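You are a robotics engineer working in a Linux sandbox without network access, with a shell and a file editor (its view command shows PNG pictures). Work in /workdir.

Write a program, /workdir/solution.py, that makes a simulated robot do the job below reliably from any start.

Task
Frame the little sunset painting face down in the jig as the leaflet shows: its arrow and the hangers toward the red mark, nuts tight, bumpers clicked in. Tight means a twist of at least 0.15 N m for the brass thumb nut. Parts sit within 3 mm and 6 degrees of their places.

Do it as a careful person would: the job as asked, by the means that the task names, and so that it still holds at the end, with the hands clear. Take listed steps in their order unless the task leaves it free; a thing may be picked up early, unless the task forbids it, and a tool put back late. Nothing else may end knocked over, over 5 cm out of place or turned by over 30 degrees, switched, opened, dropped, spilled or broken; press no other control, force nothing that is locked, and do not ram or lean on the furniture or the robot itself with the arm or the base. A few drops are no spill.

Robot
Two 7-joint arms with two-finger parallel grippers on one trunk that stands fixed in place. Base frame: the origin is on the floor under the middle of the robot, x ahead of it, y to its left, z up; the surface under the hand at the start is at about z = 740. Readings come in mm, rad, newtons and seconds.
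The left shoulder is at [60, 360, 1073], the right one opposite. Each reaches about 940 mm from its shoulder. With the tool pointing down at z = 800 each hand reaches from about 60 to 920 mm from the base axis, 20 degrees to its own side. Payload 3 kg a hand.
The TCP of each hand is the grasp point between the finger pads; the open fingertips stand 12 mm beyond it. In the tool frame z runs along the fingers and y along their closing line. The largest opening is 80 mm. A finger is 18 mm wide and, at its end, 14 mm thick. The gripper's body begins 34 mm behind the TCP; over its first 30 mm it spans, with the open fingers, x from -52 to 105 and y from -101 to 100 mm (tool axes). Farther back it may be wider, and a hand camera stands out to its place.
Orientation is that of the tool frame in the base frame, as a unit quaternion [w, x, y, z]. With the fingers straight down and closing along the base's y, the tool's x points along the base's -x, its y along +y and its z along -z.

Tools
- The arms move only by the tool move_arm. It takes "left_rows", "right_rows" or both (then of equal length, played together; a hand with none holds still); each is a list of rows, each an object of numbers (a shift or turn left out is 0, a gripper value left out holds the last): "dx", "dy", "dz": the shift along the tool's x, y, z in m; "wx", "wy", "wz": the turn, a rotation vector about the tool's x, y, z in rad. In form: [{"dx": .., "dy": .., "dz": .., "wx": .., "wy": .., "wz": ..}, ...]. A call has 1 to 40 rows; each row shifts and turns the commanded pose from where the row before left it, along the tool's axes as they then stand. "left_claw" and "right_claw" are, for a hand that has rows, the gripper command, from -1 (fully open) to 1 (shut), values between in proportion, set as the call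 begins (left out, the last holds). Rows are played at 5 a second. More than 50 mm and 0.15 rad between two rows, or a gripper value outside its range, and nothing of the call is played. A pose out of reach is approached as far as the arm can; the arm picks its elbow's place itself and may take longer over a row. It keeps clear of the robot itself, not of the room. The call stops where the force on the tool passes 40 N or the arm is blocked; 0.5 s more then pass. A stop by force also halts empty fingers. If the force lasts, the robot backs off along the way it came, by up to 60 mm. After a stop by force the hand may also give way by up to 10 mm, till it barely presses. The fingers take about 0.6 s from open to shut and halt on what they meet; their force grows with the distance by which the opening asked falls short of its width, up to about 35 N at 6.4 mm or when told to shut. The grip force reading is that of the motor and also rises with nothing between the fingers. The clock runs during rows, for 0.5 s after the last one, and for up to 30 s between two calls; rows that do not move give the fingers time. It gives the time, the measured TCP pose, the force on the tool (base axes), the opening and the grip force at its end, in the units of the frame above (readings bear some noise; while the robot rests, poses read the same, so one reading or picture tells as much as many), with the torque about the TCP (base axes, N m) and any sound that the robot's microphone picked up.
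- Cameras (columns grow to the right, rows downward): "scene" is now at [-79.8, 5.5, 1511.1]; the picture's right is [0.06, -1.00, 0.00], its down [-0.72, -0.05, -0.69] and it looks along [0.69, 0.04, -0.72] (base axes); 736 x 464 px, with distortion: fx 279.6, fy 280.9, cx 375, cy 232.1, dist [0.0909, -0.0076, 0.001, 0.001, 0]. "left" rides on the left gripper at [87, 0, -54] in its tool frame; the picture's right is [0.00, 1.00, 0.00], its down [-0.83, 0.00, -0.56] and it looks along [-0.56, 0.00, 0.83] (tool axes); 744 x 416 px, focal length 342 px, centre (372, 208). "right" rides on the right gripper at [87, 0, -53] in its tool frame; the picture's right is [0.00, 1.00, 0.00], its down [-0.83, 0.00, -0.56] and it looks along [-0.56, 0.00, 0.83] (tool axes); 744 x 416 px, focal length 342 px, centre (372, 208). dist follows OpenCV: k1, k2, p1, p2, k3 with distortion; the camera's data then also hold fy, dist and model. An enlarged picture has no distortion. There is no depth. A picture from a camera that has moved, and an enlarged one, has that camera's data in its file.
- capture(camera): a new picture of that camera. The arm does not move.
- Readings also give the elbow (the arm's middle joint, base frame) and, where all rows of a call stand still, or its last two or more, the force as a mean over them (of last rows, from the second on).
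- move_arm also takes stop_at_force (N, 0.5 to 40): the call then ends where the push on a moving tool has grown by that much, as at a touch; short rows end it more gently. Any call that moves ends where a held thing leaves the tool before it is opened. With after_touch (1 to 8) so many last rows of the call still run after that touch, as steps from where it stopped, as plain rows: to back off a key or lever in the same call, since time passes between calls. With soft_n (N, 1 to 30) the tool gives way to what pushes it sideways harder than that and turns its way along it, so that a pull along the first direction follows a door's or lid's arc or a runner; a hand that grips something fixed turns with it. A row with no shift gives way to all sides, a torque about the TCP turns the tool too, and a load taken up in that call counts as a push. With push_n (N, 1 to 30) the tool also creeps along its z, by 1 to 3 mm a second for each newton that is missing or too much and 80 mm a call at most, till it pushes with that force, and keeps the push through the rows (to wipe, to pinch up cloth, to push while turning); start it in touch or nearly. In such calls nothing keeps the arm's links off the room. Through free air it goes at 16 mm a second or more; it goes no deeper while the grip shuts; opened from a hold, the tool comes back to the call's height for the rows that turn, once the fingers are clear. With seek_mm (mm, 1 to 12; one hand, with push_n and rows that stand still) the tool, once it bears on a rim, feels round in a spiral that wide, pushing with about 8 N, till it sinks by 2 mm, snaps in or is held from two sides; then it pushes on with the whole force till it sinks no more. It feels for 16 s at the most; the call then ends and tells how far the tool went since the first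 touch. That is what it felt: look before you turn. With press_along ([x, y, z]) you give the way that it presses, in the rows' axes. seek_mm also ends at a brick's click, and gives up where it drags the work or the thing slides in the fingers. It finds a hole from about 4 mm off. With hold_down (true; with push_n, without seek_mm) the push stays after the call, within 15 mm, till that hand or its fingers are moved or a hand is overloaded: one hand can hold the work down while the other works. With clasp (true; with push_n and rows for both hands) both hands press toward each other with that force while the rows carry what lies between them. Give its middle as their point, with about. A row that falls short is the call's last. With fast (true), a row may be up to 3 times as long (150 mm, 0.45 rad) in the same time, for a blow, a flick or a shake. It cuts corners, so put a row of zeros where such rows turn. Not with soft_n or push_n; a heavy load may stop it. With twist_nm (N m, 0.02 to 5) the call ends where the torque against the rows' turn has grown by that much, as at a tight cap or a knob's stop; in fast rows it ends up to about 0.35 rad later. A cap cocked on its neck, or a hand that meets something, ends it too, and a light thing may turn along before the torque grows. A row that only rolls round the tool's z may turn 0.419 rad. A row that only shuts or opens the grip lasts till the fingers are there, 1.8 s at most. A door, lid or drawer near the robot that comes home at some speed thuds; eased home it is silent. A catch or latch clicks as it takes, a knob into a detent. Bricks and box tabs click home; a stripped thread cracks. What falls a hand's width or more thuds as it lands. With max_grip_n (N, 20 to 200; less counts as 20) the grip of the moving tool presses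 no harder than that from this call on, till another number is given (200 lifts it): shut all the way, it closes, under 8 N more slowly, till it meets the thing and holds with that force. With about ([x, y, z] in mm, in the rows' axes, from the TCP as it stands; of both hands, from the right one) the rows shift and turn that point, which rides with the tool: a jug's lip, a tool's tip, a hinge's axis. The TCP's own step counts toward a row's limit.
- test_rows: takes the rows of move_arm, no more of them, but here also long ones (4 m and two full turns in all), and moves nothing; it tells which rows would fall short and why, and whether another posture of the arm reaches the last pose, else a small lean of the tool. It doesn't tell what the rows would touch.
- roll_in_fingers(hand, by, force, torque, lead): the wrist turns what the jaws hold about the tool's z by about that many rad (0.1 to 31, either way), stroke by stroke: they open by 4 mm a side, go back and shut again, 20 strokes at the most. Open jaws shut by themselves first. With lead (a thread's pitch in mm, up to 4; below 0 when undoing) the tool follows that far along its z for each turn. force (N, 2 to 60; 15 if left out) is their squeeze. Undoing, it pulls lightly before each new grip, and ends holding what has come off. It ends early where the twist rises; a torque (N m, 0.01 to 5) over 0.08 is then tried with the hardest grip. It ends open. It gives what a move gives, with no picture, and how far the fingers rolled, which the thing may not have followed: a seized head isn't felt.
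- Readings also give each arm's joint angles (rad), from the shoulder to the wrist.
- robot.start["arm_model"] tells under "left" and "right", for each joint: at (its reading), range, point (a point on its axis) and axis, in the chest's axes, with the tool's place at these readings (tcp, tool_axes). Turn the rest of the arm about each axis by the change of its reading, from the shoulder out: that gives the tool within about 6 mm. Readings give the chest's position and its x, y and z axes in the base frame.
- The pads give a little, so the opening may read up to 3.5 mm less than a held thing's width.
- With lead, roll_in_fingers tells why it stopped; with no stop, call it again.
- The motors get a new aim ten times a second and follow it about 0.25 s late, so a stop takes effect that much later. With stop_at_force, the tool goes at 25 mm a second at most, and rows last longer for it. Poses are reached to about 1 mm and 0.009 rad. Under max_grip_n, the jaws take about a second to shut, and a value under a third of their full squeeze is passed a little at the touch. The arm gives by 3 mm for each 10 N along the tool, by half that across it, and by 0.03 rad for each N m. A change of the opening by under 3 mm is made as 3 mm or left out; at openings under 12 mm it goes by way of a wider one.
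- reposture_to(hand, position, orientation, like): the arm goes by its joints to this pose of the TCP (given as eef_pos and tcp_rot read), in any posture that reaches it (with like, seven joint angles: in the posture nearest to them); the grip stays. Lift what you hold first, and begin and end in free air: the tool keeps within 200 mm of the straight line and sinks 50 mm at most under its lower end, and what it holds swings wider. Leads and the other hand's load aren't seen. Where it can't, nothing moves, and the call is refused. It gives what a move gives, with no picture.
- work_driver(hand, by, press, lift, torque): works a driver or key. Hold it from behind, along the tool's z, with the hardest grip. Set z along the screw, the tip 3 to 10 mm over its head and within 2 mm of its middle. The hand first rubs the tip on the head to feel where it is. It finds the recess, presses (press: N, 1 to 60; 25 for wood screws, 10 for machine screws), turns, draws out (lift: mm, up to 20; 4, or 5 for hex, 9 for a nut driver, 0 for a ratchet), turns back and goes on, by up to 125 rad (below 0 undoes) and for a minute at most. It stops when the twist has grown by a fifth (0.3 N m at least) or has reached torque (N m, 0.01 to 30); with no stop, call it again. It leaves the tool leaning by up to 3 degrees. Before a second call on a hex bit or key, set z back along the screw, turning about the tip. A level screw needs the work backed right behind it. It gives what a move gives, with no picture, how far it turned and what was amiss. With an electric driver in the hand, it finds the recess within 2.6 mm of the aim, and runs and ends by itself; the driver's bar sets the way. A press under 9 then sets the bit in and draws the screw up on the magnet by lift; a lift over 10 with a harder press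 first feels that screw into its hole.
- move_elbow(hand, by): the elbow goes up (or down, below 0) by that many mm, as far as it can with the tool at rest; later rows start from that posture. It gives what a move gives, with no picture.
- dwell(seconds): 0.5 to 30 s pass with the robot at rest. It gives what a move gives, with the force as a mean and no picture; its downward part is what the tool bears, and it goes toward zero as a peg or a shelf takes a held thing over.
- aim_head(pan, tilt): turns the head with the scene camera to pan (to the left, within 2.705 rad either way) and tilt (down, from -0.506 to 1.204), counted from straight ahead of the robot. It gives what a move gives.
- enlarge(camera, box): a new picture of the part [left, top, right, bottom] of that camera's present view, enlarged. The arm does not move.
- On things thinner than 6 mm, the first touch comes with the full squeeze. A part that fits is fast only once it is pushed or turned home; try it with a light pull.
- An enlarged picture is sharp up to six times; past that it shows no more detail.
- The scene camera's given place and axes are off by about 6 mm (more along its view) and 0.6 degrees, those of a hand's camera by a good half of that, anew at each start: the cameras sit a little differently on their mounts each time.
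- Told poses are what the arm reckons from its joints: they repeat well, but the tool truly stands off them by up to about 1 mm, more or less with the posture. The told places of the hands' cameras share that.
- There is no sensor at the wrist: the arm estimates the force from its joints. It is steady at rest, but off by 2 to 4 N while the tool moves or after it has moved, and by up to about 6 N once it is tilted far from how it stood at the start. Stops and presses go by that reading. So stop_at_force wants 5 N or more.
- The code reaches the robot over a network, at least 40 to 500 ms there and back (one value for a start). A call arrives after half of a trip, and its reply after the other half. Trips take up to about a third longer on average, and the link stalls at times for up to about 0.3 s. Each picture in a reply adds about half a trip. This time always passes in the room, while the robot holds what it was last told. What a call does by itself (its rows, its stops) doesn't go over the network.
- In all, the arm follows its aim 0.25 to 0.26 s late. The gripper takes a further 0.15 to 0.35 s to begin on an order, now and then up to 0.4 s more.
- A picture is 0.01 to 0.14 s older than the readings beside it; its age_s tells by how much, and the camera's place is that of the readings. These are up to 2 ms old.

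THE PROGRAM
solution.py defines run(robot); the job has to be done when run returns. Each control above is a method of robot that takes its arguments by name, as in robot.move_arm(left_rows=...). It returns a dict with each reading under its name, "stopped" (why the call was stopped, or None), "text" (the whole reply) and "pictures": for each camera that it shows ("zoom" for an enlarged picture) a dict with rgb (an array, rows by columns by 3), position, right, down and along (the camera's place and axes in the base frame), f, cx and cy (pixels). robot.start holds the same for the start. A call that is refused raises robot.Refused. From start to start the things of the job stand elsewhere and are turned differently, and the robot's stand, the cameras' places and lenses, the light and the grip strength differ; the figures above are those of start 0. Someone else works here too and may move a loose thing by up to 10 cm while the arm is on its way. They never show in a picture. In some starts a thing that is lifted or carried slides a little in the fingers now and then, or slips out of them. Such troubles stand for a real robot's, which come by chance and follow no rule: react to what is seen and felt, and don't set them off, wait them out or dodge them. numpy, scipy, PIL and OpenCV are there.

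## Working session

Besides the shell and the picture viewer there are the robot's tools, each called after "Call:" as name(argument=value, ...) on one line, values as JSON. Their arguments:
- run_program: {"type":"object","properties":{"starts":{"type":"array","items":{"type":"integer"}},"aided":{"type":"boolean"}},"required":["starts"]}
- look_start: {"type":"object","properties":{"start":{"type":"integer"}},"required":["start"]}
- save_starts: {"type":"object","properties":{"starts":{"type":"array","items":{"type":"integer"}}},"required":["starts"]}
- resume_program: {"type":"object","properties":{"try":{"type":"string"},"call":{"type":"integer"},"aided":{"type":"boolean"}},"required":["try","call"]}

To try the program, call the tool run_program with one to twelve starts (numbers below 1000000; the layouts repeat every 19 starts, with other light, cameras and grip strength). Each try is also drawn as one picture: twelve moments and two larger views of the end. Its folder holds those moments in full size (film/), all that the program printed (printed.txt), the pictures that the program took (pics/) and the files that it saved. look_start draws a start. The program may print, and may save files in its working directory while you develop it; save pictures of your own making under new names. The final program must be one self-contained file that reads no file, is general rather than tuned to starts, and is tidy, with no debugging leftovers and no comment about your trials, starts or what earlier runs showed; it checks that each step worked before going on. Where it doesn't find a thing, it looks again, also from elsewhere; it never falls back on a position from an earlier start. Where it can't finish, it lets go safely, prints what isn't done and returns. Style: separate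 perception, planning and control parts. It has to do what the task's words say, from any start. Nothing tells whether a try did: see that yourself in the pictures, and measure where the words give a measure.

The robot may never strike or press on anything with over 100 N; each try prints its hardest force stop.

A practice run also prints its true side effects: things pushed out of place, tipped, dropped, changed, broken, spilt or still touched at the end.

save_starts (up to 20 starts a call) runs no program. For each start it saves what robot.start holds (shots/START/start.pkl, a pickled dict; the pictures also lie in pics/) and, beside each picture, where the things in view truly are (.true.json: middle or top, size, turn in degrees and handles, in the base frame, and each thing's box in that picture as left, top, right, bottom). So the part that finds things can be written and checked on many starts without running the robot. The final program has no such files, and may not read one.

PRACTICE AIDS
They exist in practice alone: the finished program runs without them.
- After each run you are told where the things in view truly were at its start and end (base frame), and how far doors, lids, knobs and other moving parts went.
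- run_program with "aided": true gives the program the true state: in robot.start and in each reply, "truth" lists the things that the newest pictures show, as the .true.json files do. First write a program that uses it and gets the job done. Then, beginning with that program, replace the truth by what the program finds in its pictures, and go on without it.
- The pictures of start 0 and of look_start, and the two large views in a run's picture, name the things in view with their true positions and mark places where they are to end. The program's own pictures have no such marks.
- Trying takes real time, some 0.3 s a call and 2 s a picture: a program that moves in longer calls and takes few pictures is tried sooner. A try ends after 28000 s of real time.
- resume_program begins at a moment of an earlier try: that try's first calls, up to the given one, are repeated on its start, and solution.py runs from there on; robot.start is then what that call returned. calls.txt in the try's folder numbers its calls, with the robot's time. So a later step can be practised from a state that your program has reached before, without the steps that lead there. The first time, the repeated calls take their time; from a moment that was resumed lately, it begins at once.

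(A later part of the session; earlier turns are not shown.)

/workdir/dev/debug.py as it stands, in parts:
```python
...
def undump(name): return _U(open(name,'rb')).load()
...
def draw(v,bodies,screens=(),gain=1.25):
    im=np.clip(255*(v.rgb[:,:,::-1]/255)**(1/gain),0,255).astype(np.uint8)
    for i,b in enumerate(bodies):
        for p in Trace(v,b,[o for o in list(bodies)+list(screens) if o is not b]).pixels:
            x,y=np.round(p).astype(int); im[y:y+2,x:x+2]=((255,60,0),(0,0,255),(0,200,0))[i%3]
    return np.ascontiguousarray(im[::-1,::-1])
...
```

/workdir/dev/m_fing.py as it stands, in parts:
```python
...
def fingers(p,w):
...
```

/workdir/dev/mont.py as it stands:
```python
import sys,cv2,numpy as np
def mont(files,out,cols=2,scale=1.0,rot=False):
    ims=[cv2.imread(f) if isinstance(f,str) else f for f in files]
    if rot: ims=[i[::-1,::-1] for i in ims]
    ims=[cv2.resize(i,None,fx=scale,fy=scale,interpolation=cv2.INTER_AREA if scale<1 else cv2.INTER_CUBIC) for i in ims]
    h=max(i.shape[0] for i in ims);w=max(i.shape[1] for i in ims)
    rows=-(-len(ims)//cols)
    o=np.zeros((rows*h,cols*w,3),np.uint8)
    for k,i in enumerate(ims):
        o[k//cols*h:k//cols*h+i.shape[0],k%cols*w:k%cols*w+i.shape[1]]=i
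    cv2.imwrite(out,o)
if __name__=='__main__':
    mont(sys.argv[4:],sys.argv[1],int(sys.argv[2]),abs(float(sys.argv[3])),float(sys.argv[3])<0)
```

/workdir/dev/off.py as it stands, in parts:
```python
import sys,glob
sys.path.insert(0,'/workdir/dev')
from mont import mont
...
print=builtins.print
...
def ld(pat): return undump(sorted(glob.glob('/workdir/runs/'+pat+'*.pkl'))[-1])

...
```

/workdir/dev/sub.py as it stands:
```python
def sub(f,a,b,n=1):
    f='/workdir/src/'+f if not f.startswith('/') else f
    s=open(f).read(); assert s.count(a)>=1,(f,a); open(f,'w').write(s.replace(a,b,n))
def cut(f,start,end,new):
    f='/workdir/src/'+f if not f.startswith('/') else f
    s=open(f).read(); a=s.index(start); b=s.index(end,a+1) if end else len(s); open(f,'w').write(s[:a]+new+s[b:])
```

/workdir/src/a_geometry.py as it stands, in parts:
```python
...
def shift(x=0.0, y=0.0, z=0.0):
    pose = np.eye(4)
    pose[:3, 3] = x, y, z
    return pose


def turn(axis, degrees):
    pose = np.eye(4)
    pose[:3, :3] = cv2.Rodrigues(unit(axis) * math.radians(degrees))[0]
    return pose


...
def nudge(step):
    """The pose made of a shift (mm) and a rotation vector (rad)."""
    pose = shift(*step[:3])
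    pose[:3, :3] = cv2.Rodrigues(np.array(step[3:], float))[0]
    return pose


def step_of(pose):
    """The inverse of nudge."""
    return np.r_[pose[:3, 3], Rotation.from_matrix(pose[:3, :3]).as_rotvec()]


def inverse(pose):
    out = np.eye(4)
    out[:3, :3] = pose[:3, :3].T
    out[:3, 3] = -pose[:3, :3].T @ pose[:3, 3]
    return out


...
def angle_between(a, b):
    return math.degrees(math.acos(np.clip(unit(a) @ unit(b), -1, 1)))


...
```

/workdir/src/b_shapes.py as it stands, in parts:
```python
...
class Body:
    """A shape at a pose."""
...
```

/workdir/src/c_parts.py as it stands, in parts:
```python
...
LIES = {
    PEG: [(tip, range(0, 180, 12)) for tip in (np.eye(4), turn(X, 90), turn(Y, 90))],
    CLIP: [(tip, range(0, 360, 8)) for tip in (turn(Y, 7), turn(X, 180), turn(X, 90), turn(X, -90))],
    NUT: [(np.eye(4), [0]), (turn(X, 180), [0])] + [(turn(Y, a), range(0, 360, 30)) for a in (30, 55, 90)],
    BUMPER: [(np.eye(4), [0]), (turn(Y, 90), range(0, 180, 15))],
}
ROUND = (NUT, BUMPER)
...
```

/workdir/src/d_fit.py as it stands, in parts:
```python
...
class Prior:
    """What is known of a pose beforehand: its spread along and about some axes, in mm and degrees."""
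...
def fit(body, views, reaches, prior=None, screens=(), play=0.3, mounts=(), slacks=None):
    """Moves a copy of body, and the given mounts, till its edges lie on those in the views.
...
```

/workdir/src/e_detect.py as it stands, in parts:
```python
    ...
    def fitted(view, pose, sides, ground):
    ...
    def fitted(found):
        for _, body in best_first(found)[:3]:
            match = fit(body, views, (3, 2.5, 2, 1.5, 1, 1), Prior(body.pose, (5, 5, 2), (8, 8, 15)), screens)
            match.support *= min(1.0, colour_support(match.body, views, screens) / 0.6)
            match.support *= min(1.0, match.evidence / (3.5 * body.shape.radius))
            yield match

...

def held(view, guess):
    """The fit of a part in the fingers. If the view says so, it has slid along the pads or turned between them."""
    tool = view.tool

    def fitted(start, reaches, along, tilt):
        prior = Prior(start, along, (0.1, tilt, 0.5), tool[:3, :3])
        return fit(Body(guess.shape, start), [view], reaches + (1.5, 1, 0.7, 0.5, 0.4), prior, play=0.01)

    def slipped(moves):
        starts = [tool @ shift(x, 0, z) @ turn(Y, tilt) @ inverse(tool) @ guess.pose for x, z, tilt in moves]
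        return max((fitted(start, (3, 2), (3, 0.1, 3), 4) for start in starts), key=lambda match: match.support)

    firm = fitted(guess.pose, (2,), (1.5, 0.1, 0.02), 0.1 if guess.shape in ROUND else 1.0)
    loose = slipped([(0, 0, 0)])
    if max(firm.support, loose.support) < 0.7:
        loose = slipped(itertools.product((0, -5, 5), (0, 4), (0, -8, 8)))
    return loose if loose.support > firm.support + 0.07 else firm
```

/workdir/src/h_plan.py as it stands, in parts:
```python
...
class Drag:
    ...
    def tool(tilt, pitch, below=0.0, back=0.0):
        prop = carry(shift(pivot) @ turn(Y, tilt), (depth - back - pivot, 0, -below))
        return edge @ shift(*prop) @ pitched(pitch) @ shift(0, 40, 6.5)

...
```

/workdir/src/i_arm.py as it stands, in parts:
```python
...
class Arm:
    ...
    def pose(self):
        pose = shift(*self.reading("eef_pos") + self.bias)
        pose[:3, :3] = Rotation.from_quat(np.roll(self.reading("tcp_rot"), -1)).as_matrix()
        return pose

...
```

```bash
cd /workdir && cat dev/sub.py && cat > /tmp/e.py <<'E'
import sys; sys.path.insert(0,'/workdir/dev')
from sub import *
sub('e_detect','''    def slipped(moves):
        starts = [tool @ shift(x, 0, z) @ turn(Y, tilt) @ inverse(tool) @ guess.pose for x, z, tilt in moves]
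        return max((fitted(start, (3, 2), (3, 0.1, 3), 4) for start in starts), key=lambda match: match.support)

    firm = fitted(guess.pose, (2,), (1.5, 0.1, 0.02), 0.1 if guess.shape in ROUND else 1.0)
    loose = slipped([(0, 0, 0)])
    if max(firm.support, loose.support) < 0.7:
        loose = slipped(itertools.product((0, -5, 5), (0, 4), (0, -8, 8)))
    return loose if loose.support > firm.support + 0.07 else firm
''','''    def slipped(pose, spread, *moves):
        starts = [tool @ shift(x, 0, z) @ turn(Y, tilt) @ inverse(tool) @ pose for x, z, tilt in itertools.product(*moves)]
        return max((fitted(start, (3, 2), (3, 0.1, 3), spread) for start in starts), key=lambda match: match.support)

    large = guess.shape not in LIES
    firm = fitted(guess.pose, (2,), (1.5, 0.1, 0.02), 0.1 if guess.shape in ROUND else 1.0)
    loose = slipped(guess.pose, 4, [0], [0], [0])
    if max(firm.support, loose.support) < (0.8 if large else 0.7):
        loose = slipped(guess.pose, 4, (0, -5, 5) + (-12, 12, -20, 20) * large, (0, 4) + (9, 14) * large, (0, -8, 8))
    if large:
        loose = slipped(loose.body.pose, 0.1, [0], [0], np.arange(-4, 4.1, 0.8))
    return loose if loose.support > firm.support + (0.04 if large else 0.07) else firm
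''')
E
python3 /tmp/e.py; cat > /tmp/t1.py <<'E'
exec(open('/workdir/dev/off.py').read())
import time
for f in sorted(glob.glob('/workdir/runs/039_*/d*load_*bar.pkl')+glob.glob('/workdir/runs/039_*/d*load_painting.pkl')):
    v,(b,)=undump(f); tool=v.tool; t=time.time()
    m=held(v,b); s0=fit(b,[v],()).support
    e=step_of(inverse(tool)@m.body.pose@inverse(b.pose)@tool)*K
    if m.support<0.82 or np.abs(e).max()>0.7: print(f[23:],f"{s0:.2f}->{m.support:.2f}",e.round(1),round(time.time()-t,1))
E
python3 /tmp/t1.py
```

```text
def sub(f,a,b,n=1):
    f='/workdir/src/'+f if not f.startswith('/') else f
    s=open(f).read(); assert s.count(a)>=1,(f,a); open(f,'w').write(s.replace(a,b,n))
def cut(f,start,end,new):
    f='/workdir/src/'+f if not f.startswith('/') else f
    s=open(f).read(); a=s.index(start); b=s.index(end,a+1) if end else len(s); open(f,'w').write(s[:a]+new+s[b:])
38/d003_load_hanger_bar.pkl 0.74->0.75 [-0.   0.  -0.   0.   0.1  0. ] 0.0
38/d004_load_hanger_bar.pkl 0.80->0.81 [ 0.  0. -0.  0. -0. -0.] 0.0
38/d008_load_drilled_bar.pkl 0.70->0.70 [0.1 0.  0.  0.  0.1 0. ] 0.0
38/d009_load_drilled_bar.pkl 0.68->0.68 [-0.  0. -0.  0. -0. -0.] 0.0
38/d010_load_drilled_bar.pkl 0.70->0.70 [-0.  0. -0.  0.  0.  0.] 0.0
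38/d011_load_drilled_bar.pkl 0.70->0.70 [ 0. -0. -0.  0.  0.  0.] 0.0
38/d021_load_short_bar.pkl 0.81->0.81 [ 0. -0. -0. -0.  0. -0.] 0.0
38/d067_load_painting.pkl 0.80->0.80 [ 0. -0. -0.  0. -0.  0.] 0.0
38/d070_load_painting.pkl 0.80->0.80 [0. 0. 0. 0. 0. 0.] 0.0
39/d012_load_hanger_bar.pkl 0.79->0.79 [ 0.  0. -0. -0. -0. -0.] 0.0
39/d017_load_drilled_bar.pkl 0.76->0.77 [ 0.   0.1  0.  -0.   0.  -0.1] 0.0
39/d027_load_short_bar.pkl 0.79->0.81 [ 0.   0.1 -0.   0.   0.1 -0. ] 0.0
39/d028_load_short_bar.pkl 0.79->0.77 [ 0.   0.1 -0.   0.   0.  -0.1] 0.0
39/d032_load_short_bar.pkl 0.80->0.80 [ 0.   0.  -0.  -0.1  0.  -0. ] 0.0
39/d082_load_painting.pkl 0.75->0.78 [ 0.1  0.  -0.  -0.1  0.4 -0.1] 0.0
41/d017_load_drilled_bar.pkl 0.69->0.70 [0.1 0.  0.  0.  0.1 0. ] 0.0
41/d018_load_drilled_bar.pkl 0.70->0.70 [ 0.  0. -0.  0.  0. -0.] 0.0
41/d019_load_drilled_bar.pkl 0.71->0.71 [-0.  0. -0.  0.  0. -0.] 0.0
41/d030_load_short_bar.pkl 0.76->0.77 [ 0.  -0.   0.1 -0.   0.2 -0. ] 0.0
41/d031_load_short_bar.pkl 0.77->0.78 [-0. -0. -0. -0. -0.  0.] 0.0
41/d085_load_painting.pkl 0.77->0.78 [ 0.  0. -0.  0.  0.  0.] 0.0
47/d008_load_hanger_bar.pkl 0.75->0.75 [ 0.  -0.   0.  -0.   0.1 -0. ] 0.0
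47/d009_load_hanger_bar.pkl 0.73->0.73 [ 0. -0.  0.  0.  0.  0.] 0.0
47/d010_load_hanger_bar.pkl 0.56->0.69 [-8.   0.1  9.9  0.   2.7  0.9] 0.3
47/d011_load_hanger_bar.pkl 0.72->0.73 [ 0.3 -0.1  0.  -0.   0.   0.1] 0.0
47/d017_load_hanger_bar.pkl 0.74->0.80 [ 0.  -0.  -0.  -0.   0.7 -0.2] 0.0
47/d018_load_hanger_bar.pkl 0.74->0.74 [ 0. -0. -0. -0.  0. -0.] 0.0
47/d022_load_drilled_bar.pkl 0.80->0.80 [ 0. -0. -0.  0.  0.  0.] 0.0
47/d023_load_drilled_bar.pkl 0.80->0.80 [ 0. -0. -0.  0. -0.  0.] 0.0
47/d027_load_short_bar.pkl 0.75->0.76 [ 0.  -0.  -0.   0.1  0.   0. ] 0.0
47/d028_load_short_bar.pkl 0.74->0.74 [ 0.  0. -0.  0.  0. -0.] 0.0
47/d032_load_short_bar.pkl 0.76->0.76 [ 0.  -0.  -0.   0.1  0.   0. ] 0.0
47/d033_load_short_bar.pkl 0.76->0.76 [ 0.   0.  -0.   0.1  0.   0. ] 0.0
47/d034_load_short_bar.pkl 0.74->0.74 [ 0. -0. -0.  0. -0.  0.] 0.0
49/d003_load_hanger_bar.pkl 0.81->0.81 [-0. -0.  0. -0.  0.  0.] 0.0
49/d004_load_hanger_bar.pkl 0.79->0.79 [-0. -0. -0.  0.  0.  0.] 0.0
49/d008_load_drilled_bar.pkl 0.82->0.79 [0.2 0.  0.  0.1 0.6 0.1] 0.0
49/d065_load_painting.pkl 0.75->0.78 [ 0.   0.1 -0.   0.1  0.  -0.1] 0.0
49/d068_load_painting.pkl 0.79->0.79 [ 0.  -0.  -0.  -0.1  0.2 -0. ] 0.0Traceback (most recent call last):
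  File "/tmp/e.py", line 3, in <module>
    sub('e_detect','''    def slipped(moves):
    ~~~^^^^^^^^^^^^^^^^^^^^^^^^^^^^^^^^^^^^^^
            starts = [tool @ shift(x, 0, z) @ turn(Y, tilt) @ inverse(tool) @ guess.pose for x, z, tilt in moves]
            ^^^^^^^^^^^^^^^^^^^^^^^^^^^^^^^^^^^^^^^^^^^^^^^^^^^^^^^^^^^^^^^^^^^^^^^^^^^^^^^^^^^^^^^^^^^^^^^^^^^^^
    ...<18 lines>...
        return loose if loose.support > firm.support + (0.04 if large else 0.07) else firm
        ^^^^^^^^^^^^^^^^^^^^^^^^^^^^^^^^^^^^^^^^^^^^^^^^^^^^^^^^^^^^^^^^^^^^^^^^^^^^^^^^^^
    ''')
    ^^^^
  File "/workdir/dev/sub.py", line 3, in sub
    s=open(f).read(); assert s.count(a)>=1,(f,a); open(f,'w').write(s.replace(a,b,n))
      ~~~~^^^
FileNotFoundError: [Errno 2] No such file or directory: '/workdir/src/e_detect'
```

```bash
cd /workdir && sed -i "s/sub('e_detect',/sub('e_detect.py',/" /tmp/e.py && python3 /tmp/e.py && python3 /tmp/t1.py
```

```text
38/d003_load_hanger_bar.pkl 0.74->0.75 [-0.   0.  -0.   0.   0.1  0. ] 1.7
38/d004_load_hanger_bar.pkl 0.80->0.81 [ 0.  0. -0.  0. -0. -0.] 0.2
38/d008_load_drilled_bar.pkl 0.70->0.70 [0.1 0.  0.  0.  0.1 0. ] 1.7
38/d009_load_drilled_bar.pkl 0.68->0.77 [-1.4  0.  -2.5  0.  -4.9 -0.6] 1.8
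38/d010_load_drilled_bar.pkl 0.70->0.74 [-1.2  0.  -2.9  0.  -4.9 -0.6] 1.8
38/d011_load_drilled_bar.pkl 0.70->0.70 [ 0. -0. -0.  0.  0.  0.] 1.9
38/d021_load_short_bar.pkl 0.81->0.81 [ 0. -0. -0. -0.  0. -0.] 0.2
38/d067_load_painting.pkl 0.80->0.80 [ 0. -0. -0.  0. -0.  0.] 0.2
38/d070_load_painting.pkl 0.80->0.80 [0. 0. 0. 0. 0. 0.] 0.3
39/d012_load_hanger_bar.pkl 0.79->0.79 [ 0.  0. -0. -0. -0. -0.] 1.7
39/d017_load_drilled_bar.pkl 0.76->0.77 [ 0.   0.1  0.  -0.   0.  -0.1] 1.7
39/d027_load_short_bar.pkl 0.79->0.81 [ 0.   0.1 -0.   0.   0.1 -0. ] 0.2
39/d028_load_short_bar.pkl 0.79->0.77 [ 0.   0.1 -0.   0.   0.  -0.1] 0.2
39/d032_load_short_bar.pkl 0.80->0.80 [ 0.   0.  -0.  -0.1  0.  -0. ] 0.2
39/d082_load_painting.pkl 0.75->0.78 [ 0.1  0.  -0.  -0.1  0.4 -0.1] 2.2
41/d016_load_drilled_bar.pkl 0.77->0.69 [ 0.7  0.1 -0.   0.   1.5  0.4] 1.7
41/d017_load_drilled_bar.pkl 0.69->0.70 [0.1 0.  0.  0.  0.1 0. ] 1.7
41/d018_load_drilled_bar.pkl 0.70->0.75 [-1.2  0.  -2.8  0.  -5.2 -0.6] 1.7
41/d019_load_drilled_bar.pkl 0.71->0.71 [-0.  0. -0.  0.  0. -0.] 1.7
41/d030_load_short_bar.pkl 0.76->0.77 [ 0.  -0.   0.1 -0.   0.2 -0. ] 1.5
41/d031_load_short_bar.pkl 0.77->0.82 [ 0.5 -0.1 -1.   0.1 -0.8  0.1] 0.2
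47/d008_load_hanger_bar.pkl 0.75->0.80 [-1.3  0.   0.8 -0.   0.8 -0. ] 1.6
47/d009_load_hanger_bar.pkl 0.73->0.73 [ 0. -0.  0.  0.  0.  0.] 1.6
47/d010_load_hanger_bar.pkl 0.56->0.89 [ 7.7 -0.1 11.6 -0.   5.3  0.9] 1.6
47/d011_load_hanger_bar.pkl 0.72->0.89 [13.3 -0.1  2.  -0.1  2.2 -0.1] 1.7
47/d017_load_hanger_bar.pkl 0.74->0.80 [ 0.  -0.  -0.  -0.   0.7 -0.2] 0.2
47/d018_load_hanger_bar.pkl 0.74->0.74 [ 0. -0. -0. -0.  0. -0.] 1.6
47/d022_load_drilled_bar.pkl 0.80->0.80 [ 0. -0. -0.  0.  0.  0.] 0.2
47/d023_load_drilled_bar.pkl 0.80->0.84 [-0.   0.1 -1.6 -0.  -1.3 -0.1] 0.2
47/d027_load_short_bar.pkl 0.75->0.76 [ 0.  -0.  -0.   0.1  0.   0. ] 1.5
47/d028_load_short_bar.pkl 0.74->0.78 [ 0.1  0.1 -1.1 -0.  -0.5 -0. ] 1.6
47/d032_load_short_bar.pkl 0.76->0.81 [ 0.1  0.2 -1.3  0.  -0.6 -0. ] 0.2
47/d033_load_short_bar.pkl 0.76->0.82 [ 0.2  0.1 -1.3  0.  -0.7 -0.1] 0.2
47/d034_load_short_bar.pkl 0.74->0.80 [ 0.2  0.2 -1.6  0.  -0.8 -0. ] 1.5
49/d003_load_hanger_bar.pkl 0.81->0.86 [-1.5  0.1  1.  -0.   0.8 -0. ] 0.2
49/d004_load_hanger_bar.pkl 0.79->0.79 [-0. -0. -0.  0.  0.  0.] 1.6
49/d008_load_drilled_bar.pkl 0.82->0.79 [0.2 0.  0.  0.1 0.6 0.1] 1.5
49/d065_load_painting.pkl 0.75->0.84 [ 0.4 -0.  -1.2  0.  -0.1 -0.1] 0.2
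49/d068_load_painting.pkl 0.79->0.79 [ 0.  -0.  -0.  -0.1  0.2 -0. ] 0.3
```

```bash
cd /workdir && cat > /tmp/t1.py <<'E'
exec(open('/workdir/dev/off.py').read())
cases=[(41,16),(41,17),(41,19),(47,9),(38,8),(38,9),(38,3),(47,18),(47,27),(39,28),(41,30)]
for reaches,along,ab in (((3,2,1.5,1,.7,.5,.4),(3,.1,3),(.1,.1,.5)),((1.5,1,.7,.5,.4),(3,.1,3),(.1,.1,.5)),((1.5,1,.7,.5,.4),(3,.1,.05),(.1,.1,.5)),((1.5,1.5,1,1,.7,.7,.5,.4),(3,.1,.05),(.1,.1,.5)),((1,1,.7,.7,.5,.4),(3,.1,.05),(.1,.1,.5)),((1,1,.7,.7,.5,.4),(3,.1,3),(.1,.1,.5))):
  print(reaches,along,ab)
  out=[]
  for s,n in cases:
    v,(b,)=ld(f'039_start{s}/d{n:03d}'); tool=v.tool; res=[]
    for tilt in np.arange(-4,4.1,0.8):
        st=tool@turn(Y,tilt)@inverse(tool)@b.pose
        m=fit(Body(b.shape,st),[v],reaches,Prior(st,along,ab,tool[:3,:3]),play=0.01)
        res.append((m.support,tilt,step_of(inverse(tool)@m.body.pose@inverse(b.pose)@tool)*K))
    r=max(res,key=lambda r:r[0]); out.append(f"{r[0]:.2f}/{r[2][4]:.1f}/{r[2][2]:.1f}")
  print('   ',' '.join(out))
v,(b,)=ld('039_start41/d017'); tool=v.tool
b2=Body(b.shape,tool@nudge(np.array([-1.3,0,-0.1,0,-2.5,-0.7])/K)@inverse(tool)@b.pose)
mont([draw(v,[b]),draw(v,[b2])],'/tmp/m.jpg',2)
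E
python3 /tmp/t1.py
```

```text
(3, 2, 1.5, 1, 0.7, 0.5, 0.4) (3, 0.1, 3) (0.1, 0.1, 0.5)
    0.70/0.8/-1.0 0.71/-0.8/-1.1 0.74/-0.8/-1.1 0.73/0.0/0.0 0.72/-0.8/-1.2 0.73/-0.8/-1.1 0.75/-0.8/-1.1 0.74/-0.0/-0.2 0.79/-0.1/-0.9 0.79/-0.0/-0.3 0.79/-0.8/-1.1
(1.5, 1, 0.7, 0.5, 0.4) (3, 0.1, 3) (0.1, 0.1, 0.5)
    0.90/-0.8/0.0 0.90/-3.1/-0.6 0.90/-3.1/-0.7 0.88/-3.1/-0.9 0.90/-3.1/-0.9 0.93/-3.1/-0.7 0.91/-3.1/-0.9 0.94/-2.4/-0.6 0.79/-0.8/-1.3 0.79/-0.0/-0.3 0.93/-3.1/-1.9
(1.5, 1, 0.7, 0.5, 0.4) (3, 0.1, 0.05) (0.1, 0.1, 0.5)
    0.90/-0.8/0.0 0.93/-2.4/0.0 0.91/-2.4/-0.0 0.92/-2.3/-0.0 0.92/-2.3/-0.0 0.95/-2.4/-0.0 0.95/-2.3/-0.0 0.92/-1.6/0.0 0.76/-0.0/-0.0 0.78/0.0/-0.0 0.89/-1.6/-0.0
(1.5, 1.5, 1, 1, 0.7, 0.7, 0.5, 0.4) (3, 0.1, 0.05) (0.1, 0.1, 0.5)
    0.90/-0.8/0.0 0.93/-2.4/0.0 0.92/-2.4/-0.0 0.92/-2.3/-0.0 0.92/-2.3/-0.0 0.95/-2.4/-0.0 0.95/-2.3/-0.0 0.93/-1.7/0.0 0.75/-0.0/-0.0 0.78/0.0/-0.0 0.89/-1.6/-0.0
(1, 1, 0.7, 0.7, 0.5, 0.4) (3, 0.1, 0.05) (0.1, 0.1, 0.5)
    0.90/-0.8/0.0 0.93/-2.4/0.0 0.91/-2.4/-0.0 0.92/-2.3/-0.0 0.92/-2.3/-0.0 0.95/-2.4/-0.0 0.95/-2.3/-0.0 0.93/-1.7/0.0 0.75/-0.0/-0.0 0.78/0.0/-0.0 0.89/-1.6/-0.0
(1, 1, 0.7, 0.7, 0.5, 0.4) (3, 0.1, 3) (0.1, 0.1, 0.5)
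    0.90/-0.8/0.0 0.93/-2.4/0.0 0.91/-2.4/-0.0 0.92/-2.4/-0.2 0.94/-2.4/-0.2 0.95/-2.4/-0.0 0.96/-2.4/-0.2 0.93/-2.4/-0.6 0.79/-0.8/-1.3 0.79/-0.0/-0.3 0.97/-2.4/-1.2
```

View /tmp/m.jpg

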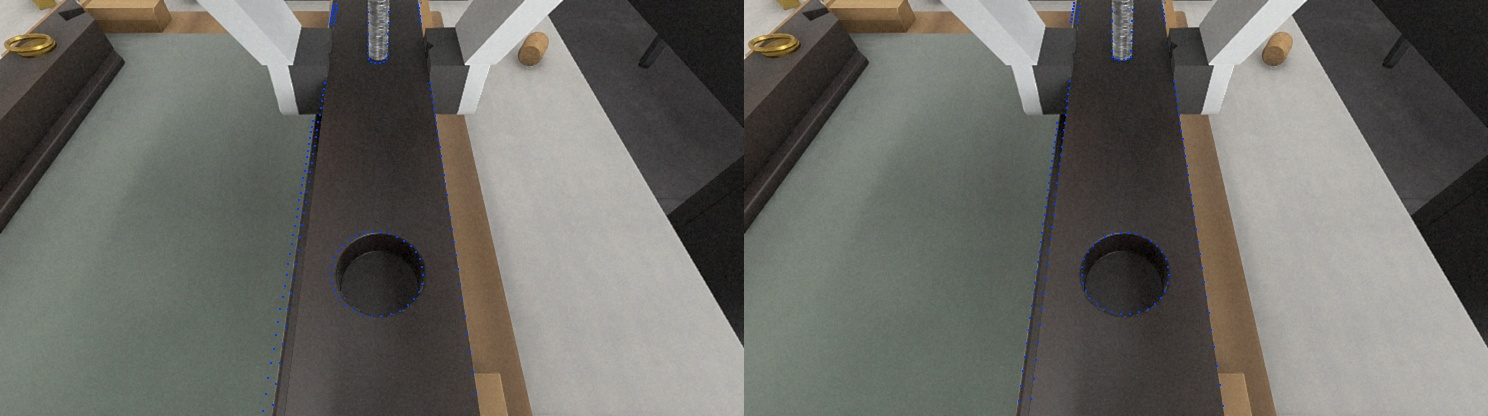

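```bash
cd /workdir && cat > /tmp/e.py <<'E'
import sys; sys.path.insert(0,'/workdir/dev')
from sub import *
cut('e_detect.py','def held(view, guess):',None,'''def held(view, guess):
    """The fit of a part in the fingers. If the view says so, it has slid along the pads or turned between them."""
    tool = view.tool

    def fitted(pose, reaches, sinking, tilting, *moves):
        """The best of the fits that start from a pose moved along x and z of the tool, and turned about its y."""
        starts = [tool @ shift(x, 0, z) @ turn(Y, tilt) @ inverse(tool) @ pose for x, z, tilt in itertools.product(*moves)]
        return max((fit(Body(guess.shape, start), [view], reaches + (1, 0.7, 0.7, 0.5, 0.4),
                        Prior(start, (2, 0.1, sinking), (0.1, tilting, 0.5), tool[:3, :3]), play=0.01) for start in starts),
                   key=lambda match: match.support)

    if guess.shape in LIES:
        firm = fitted(guess.pose, (2, 1.5), 0.02, 0.1 if guess.shape in ROUND else 1.0, [0], [0], [0])
        loose = fitted(guess.pose, (3, 2, 1.5), 3, 4, [0], [0], [0])
        if max(firm.support, loose.support) < 0.7:
            loose = fitted(guess.pose, (3, 2, 1.5), 3, 4, (0, -5, 5), (0, 4), (0, -8, 8))
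    else:
        tilts = np.arange(-4, 4.1, 0.8)
        firm = loose = fitted(guess.pose, (1,), 0.05, 0.2, (0, -2, 2), [0], tilts)
        if firm.support < 0.8:
            rough = fitted(guess.pose, (3, 2, 1.5), 3, 4, (0, -6, 6, -12, 12, -20, 20), (0, 4, 9, 14), (0, -8, 8))
            loose = fitted(rough.body.pose, (1,), 3, 0.2, [0], [0], tilts)
    return loose if loose.support > firm.support + 0.07 else firm
''')
E
python3 /tmp/e.py; cat > /tmp/t1.py <<'E'
exec(open('/workdir/dev/off.py').read())
import time
S=[]
for f in sorted(glob.glob('/workdir/runs/039_*/d*load_*bar.pkl')+glob.glob('/workdir/runs/039_*/d*load_painting.pkl')):
    v,(b,)=undump(f); tool=v.tool; t=time.time()
    m=held(v,b); s0=fit(b,[v],()).support; S.append(m.support)
    e=step_of(inverse(tool)@m.body.pose@inverse(b.pose)@tool)*K
    if m.support<0.8 or np.abs(e).max()>0.9: print(f[23:],f"{s0:.2f}->{m.support:.2f}",e.round(1),round(time.time()-t,1), 'tilt',round(angle_between(m.body.pose[:3,2],-tool[:3,2]),1))
print(np.percentile(S,[0,10,50,90]))
S=[]
for f in sorted(glob.glob('/workdir/runs/039_*[89]/d*load_[cnpb][lue][ipgmt]*.pkl')):
    v,(b,)=undump(f); tool=v.tool; t=time.time()
    m=held(v,b); s0=fit(b,[v],()).support; S.append(m.support-s0)
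    e=step_of(inverse(tool)@m.body.pose@inverse(b.pose)@tool)*K
    if m.support<0.6 or np.abs(e).max()>1.2: print(f[23:],f"{s0:.2f}->{m.support:.2f}",e.round(1),round(time.time()-t,1))
print(len(S),np.percentile(S,[0,10,50,90]))
E
python3 /tmp/t1.py
```

```text
38/d003_load_hanger_bar.pkl 0.74->0.95 [-0.2 -0.  -0.   0.  -2.3 -0.6] 0.5 tilt 0.1
38/d004_load_hanger_bar.pkl 0.80->0.89 [-0.2  0.  -0.  -0.  -2.7 -0.7] 0.5 tilt 0.6
38/d008_load_drilled_bar.pkl 0.70->0.92 [-1.3  0.  -0.   0.  -2.2 -0.5] 0.4 tilt 0.1
38/d009_load_drilled_bar.pkl 0.68->0.95 [-1.4  0.  -0.   0.  -2.4 -0.6] 0.4 tilt 0.2
38/d010_load_drilled_bar.pkl 0.70->0.94 [-1.3 -0.  -0.   0.  -2.3 -0.6] 0.4 tilt 0.2
38/d011_load_drilled_bar.pkl 0.70->0.94 [-1.3 -0.  -0.   0.  -2.3 -0.6] 0.5 tilt 0.1
38/d067_load_painting.pkl 0.80->0.87 [-2.  -0.  -0.  -0.   0.8 -0. ] 0.4 tilt 90.0
39/d012_load_hanger_bar.pkl 0.79->0.95 [-0.1 -0.  -0.  -0.  -1.3  0.3] 0.5 tilt 0.2
39/d017_load_drilled_bar.pkl 0.76->0.77 [ 0.   0.1  0.  -0.   0.  -0.1] 2.3 tilt 1.4
39/d028_load_short_bar.pkl 0.79->0.78 [-0.   0.1 -0.   0.   0.  -0.1] 2.1 tilt 0.0
39/d082_load_painting.pkl 0.75->0.78 [ 0.   0.  -0.  -0.1  0.3 -0.1] 3.0 tilt 0.4
41/d012_load_hanger_bar.pkl 0.88->0.90 [ 1.6  0.  -0.  -0.  -0.1 -0. ] 0.4 tilt 12.0
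41/d017_load_drilled_bar.pkl 0.69->0.93 [-1.4  0.  -0.  -0.  -2.7 -0.7] 0.4 tilt 0.4
41/d018_load_drilled_bar.pkl 0.70->0.93 [-1.4 -0.  -0.   0.  -2.7 -0.7] 0.4 tilt 0.6
41/d019_load_drilled_bar.pkl 0.71->0.91 [-1.4 -0.  -0.   0.  -2.7 -0.6] 0.4 tilt 0.6
41/d030_load_short_bar.pkl 0.76->0.89 [-0.8 -0.3  0.   0.  -1.5  0.5] 0.4 tilt 0.5
41/d031_load_short_bar.pkl 0.77->0.82 [-0.8 -0.2  0.1 -0.  -1.4  0.4] 0.4 tilt 0.7
41/d085_load_painting.pkl 0.77->0.77 [0. 0. 0. 0. 0. 0.] 3.0 tilt 0.2
47/d008_load_hanger_bar.pkl 0.75->0.92 [-0.3 -0.1 -0.   0.  -2.1  0.6] 0.4 tilt 0.4
47/d009_load_hanger_bar.pkl 0.73->0.93 [-0.3  0.  -0.   0.  -2.2  0.6] 0.4 tilt 0.3
47/d010_load_hanger_bar.pkl 0.56->0.89 [ 7.6 -0.1 11.7 -0.   5.3  0.9] 2.0 tilt 2.4
47/d011_load_hanger_bar.pkl 0.72->0.88 [13.8 -0.1  1.7 -0.1  1.8 -0. ] 2.0 tilt 0.4
47/d017_load_hanger_bar.pkl 0.74->0.92 [-0.1 -0.1 -0.   0.  -1.3  0.4] 0.4 tilt 0.3
47/d018_load_hanger_bar.pkl 0.74->0.93 [-0.  -0.  -0.   0.  -2.   0.5] 0.4 tilt 0.2
47/d022_load_drilled_bar.pkl 0.80->0.80 [ 0. -0. -0.  0.  0.  0.] 2.1 tilt 2.0
47/d023_load_drilled_bar.pkl 0.80->0.80 [ 0. -0. -0.  0. -0.  0.] 2.1 tilt 1.9
47/d027_load_short_bar.pkl 0.75->0.76 [ 0.  -0.  -0.   0.1  0.   0. ] 1.9 tilt 0.7
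47/d028_load_short_bar.pkl 0.74->0.74 [-0.  0.  0.  0. -0. -0.] 2.0 tilt 0.8
47/d032_load_short_bar.pkl 0.76->0.76 [-0.  -0.  -0.   0.1 -0.   0. ] 2.1 tilt 0.5
47/d033_load_short_bar.pkl 0.76->0.76 [-0.  -0.  -0.   0.1 -0.  -0. ] 2.0 tilt 0.7
47/d034_load_short_bar.pkl 0.74->0.79 [ 0.   0.  -0.   0.  -0.7 -0.1] 2.1 tilt 0.8
49/d003_load_hanger_bar.pkl 0.81->0.81 [-0.2 -0.  -0.   0.  -1.8  0.3] 0.4 tilt 0.8
49/d004_load_hanger_bar.pkl 0.79->0.93 [-0.2  0.  -0.  -0.  -1.9  0.3] 0.4 tilt 0.8
49/d065_load_painting.pkl 0.75->0.78 [ 0.   0.1 -0.   0.1  0.  -0.1] 1.8 tilt 89.8
49/d068_load_painting.pkl 0.79->0.80 [ 0.  -0.  -0.  -0.1  0.1 -0. ] 3.2 tilt 0.5
[0.74 0.78 0.87 0.93]
101 [-0.04 -0.    0.    0.  ]
```

```bash
cd /workdir && sed -n 150,204p src/b_shapes.py
```

```text
        grazing *= np.sign(np.sum(grazing * self.bisectors, axis=1))[:, None]
        points = self.cores + self.rounding[:, None] * np.where(outline[:, None], grazing, self.bisectors)
        return points, outline | (front1 & ~self.smooth), outline

    def visible(self, eye):
        """The samples that show from eye: their numbers, places and whether they are outline."""
        points, facing, outline = self.edge_points(eye)
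        chosen = np.flatnonzero(facing)
        chosen = chosen[~self.hides(self.sharp_points[chosen], eye)]
        return chosen, points[chosen], outline[chosen]


@dataclass(eq=False)
class Body:
    """A shape at a pose."""
    shape: Shape
    pose: np.ndarray

    @property
    def middle(self):
        return carry(self.pose, self.shape.middle)

    def hides(self, points, eye):
        local = inverse(self.pose)
        return self.shape.hides(carry(local, points), carry(local, eye))

    @property
    def corners(self):
        return carry(self.pose, self.shape.corners)

    @property
    def inner(self):
        """Points well inside the body."""
        return carry(self.pose, self.shape.middle + 0.7 * (self.shape.feelers - self.shape.middle))

    def overlaps(self, other):
        """Whether a good part of this body lies within the other."""
        inner = carry(inverse(other.pose), self.inner)
        return np.mean(np.any([solid.gap(inner) < 0 for solid in other.shape.solids], axis=0)) > 0.2

    def gap(self, points, beyond=30.0):
        """The least distance of points from the body, or beyond if they are all farther."""
        local, least = carry(inverse(self.pose), points), beyond
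        local = local[np.all((local > self.shape.low - beyond) & (local < self.shape.high + beyond), axis=1)]
        if len(local):
            least = min(least, *(solid.gap(local).min() for solid in self.shape.solids))
        return least

    def clearance(self, other, beyond=30.0):
        if np.linalg.norm(self.middle - other.middle) > self.shape.radius + other.shape.radius + beyond:
            return beyond
        return min(self.gap(carry(other.pose, other.shape.feelers), beyond),
                   other.gap(carry(self.pose, self.shape.feelers), beyond))
```

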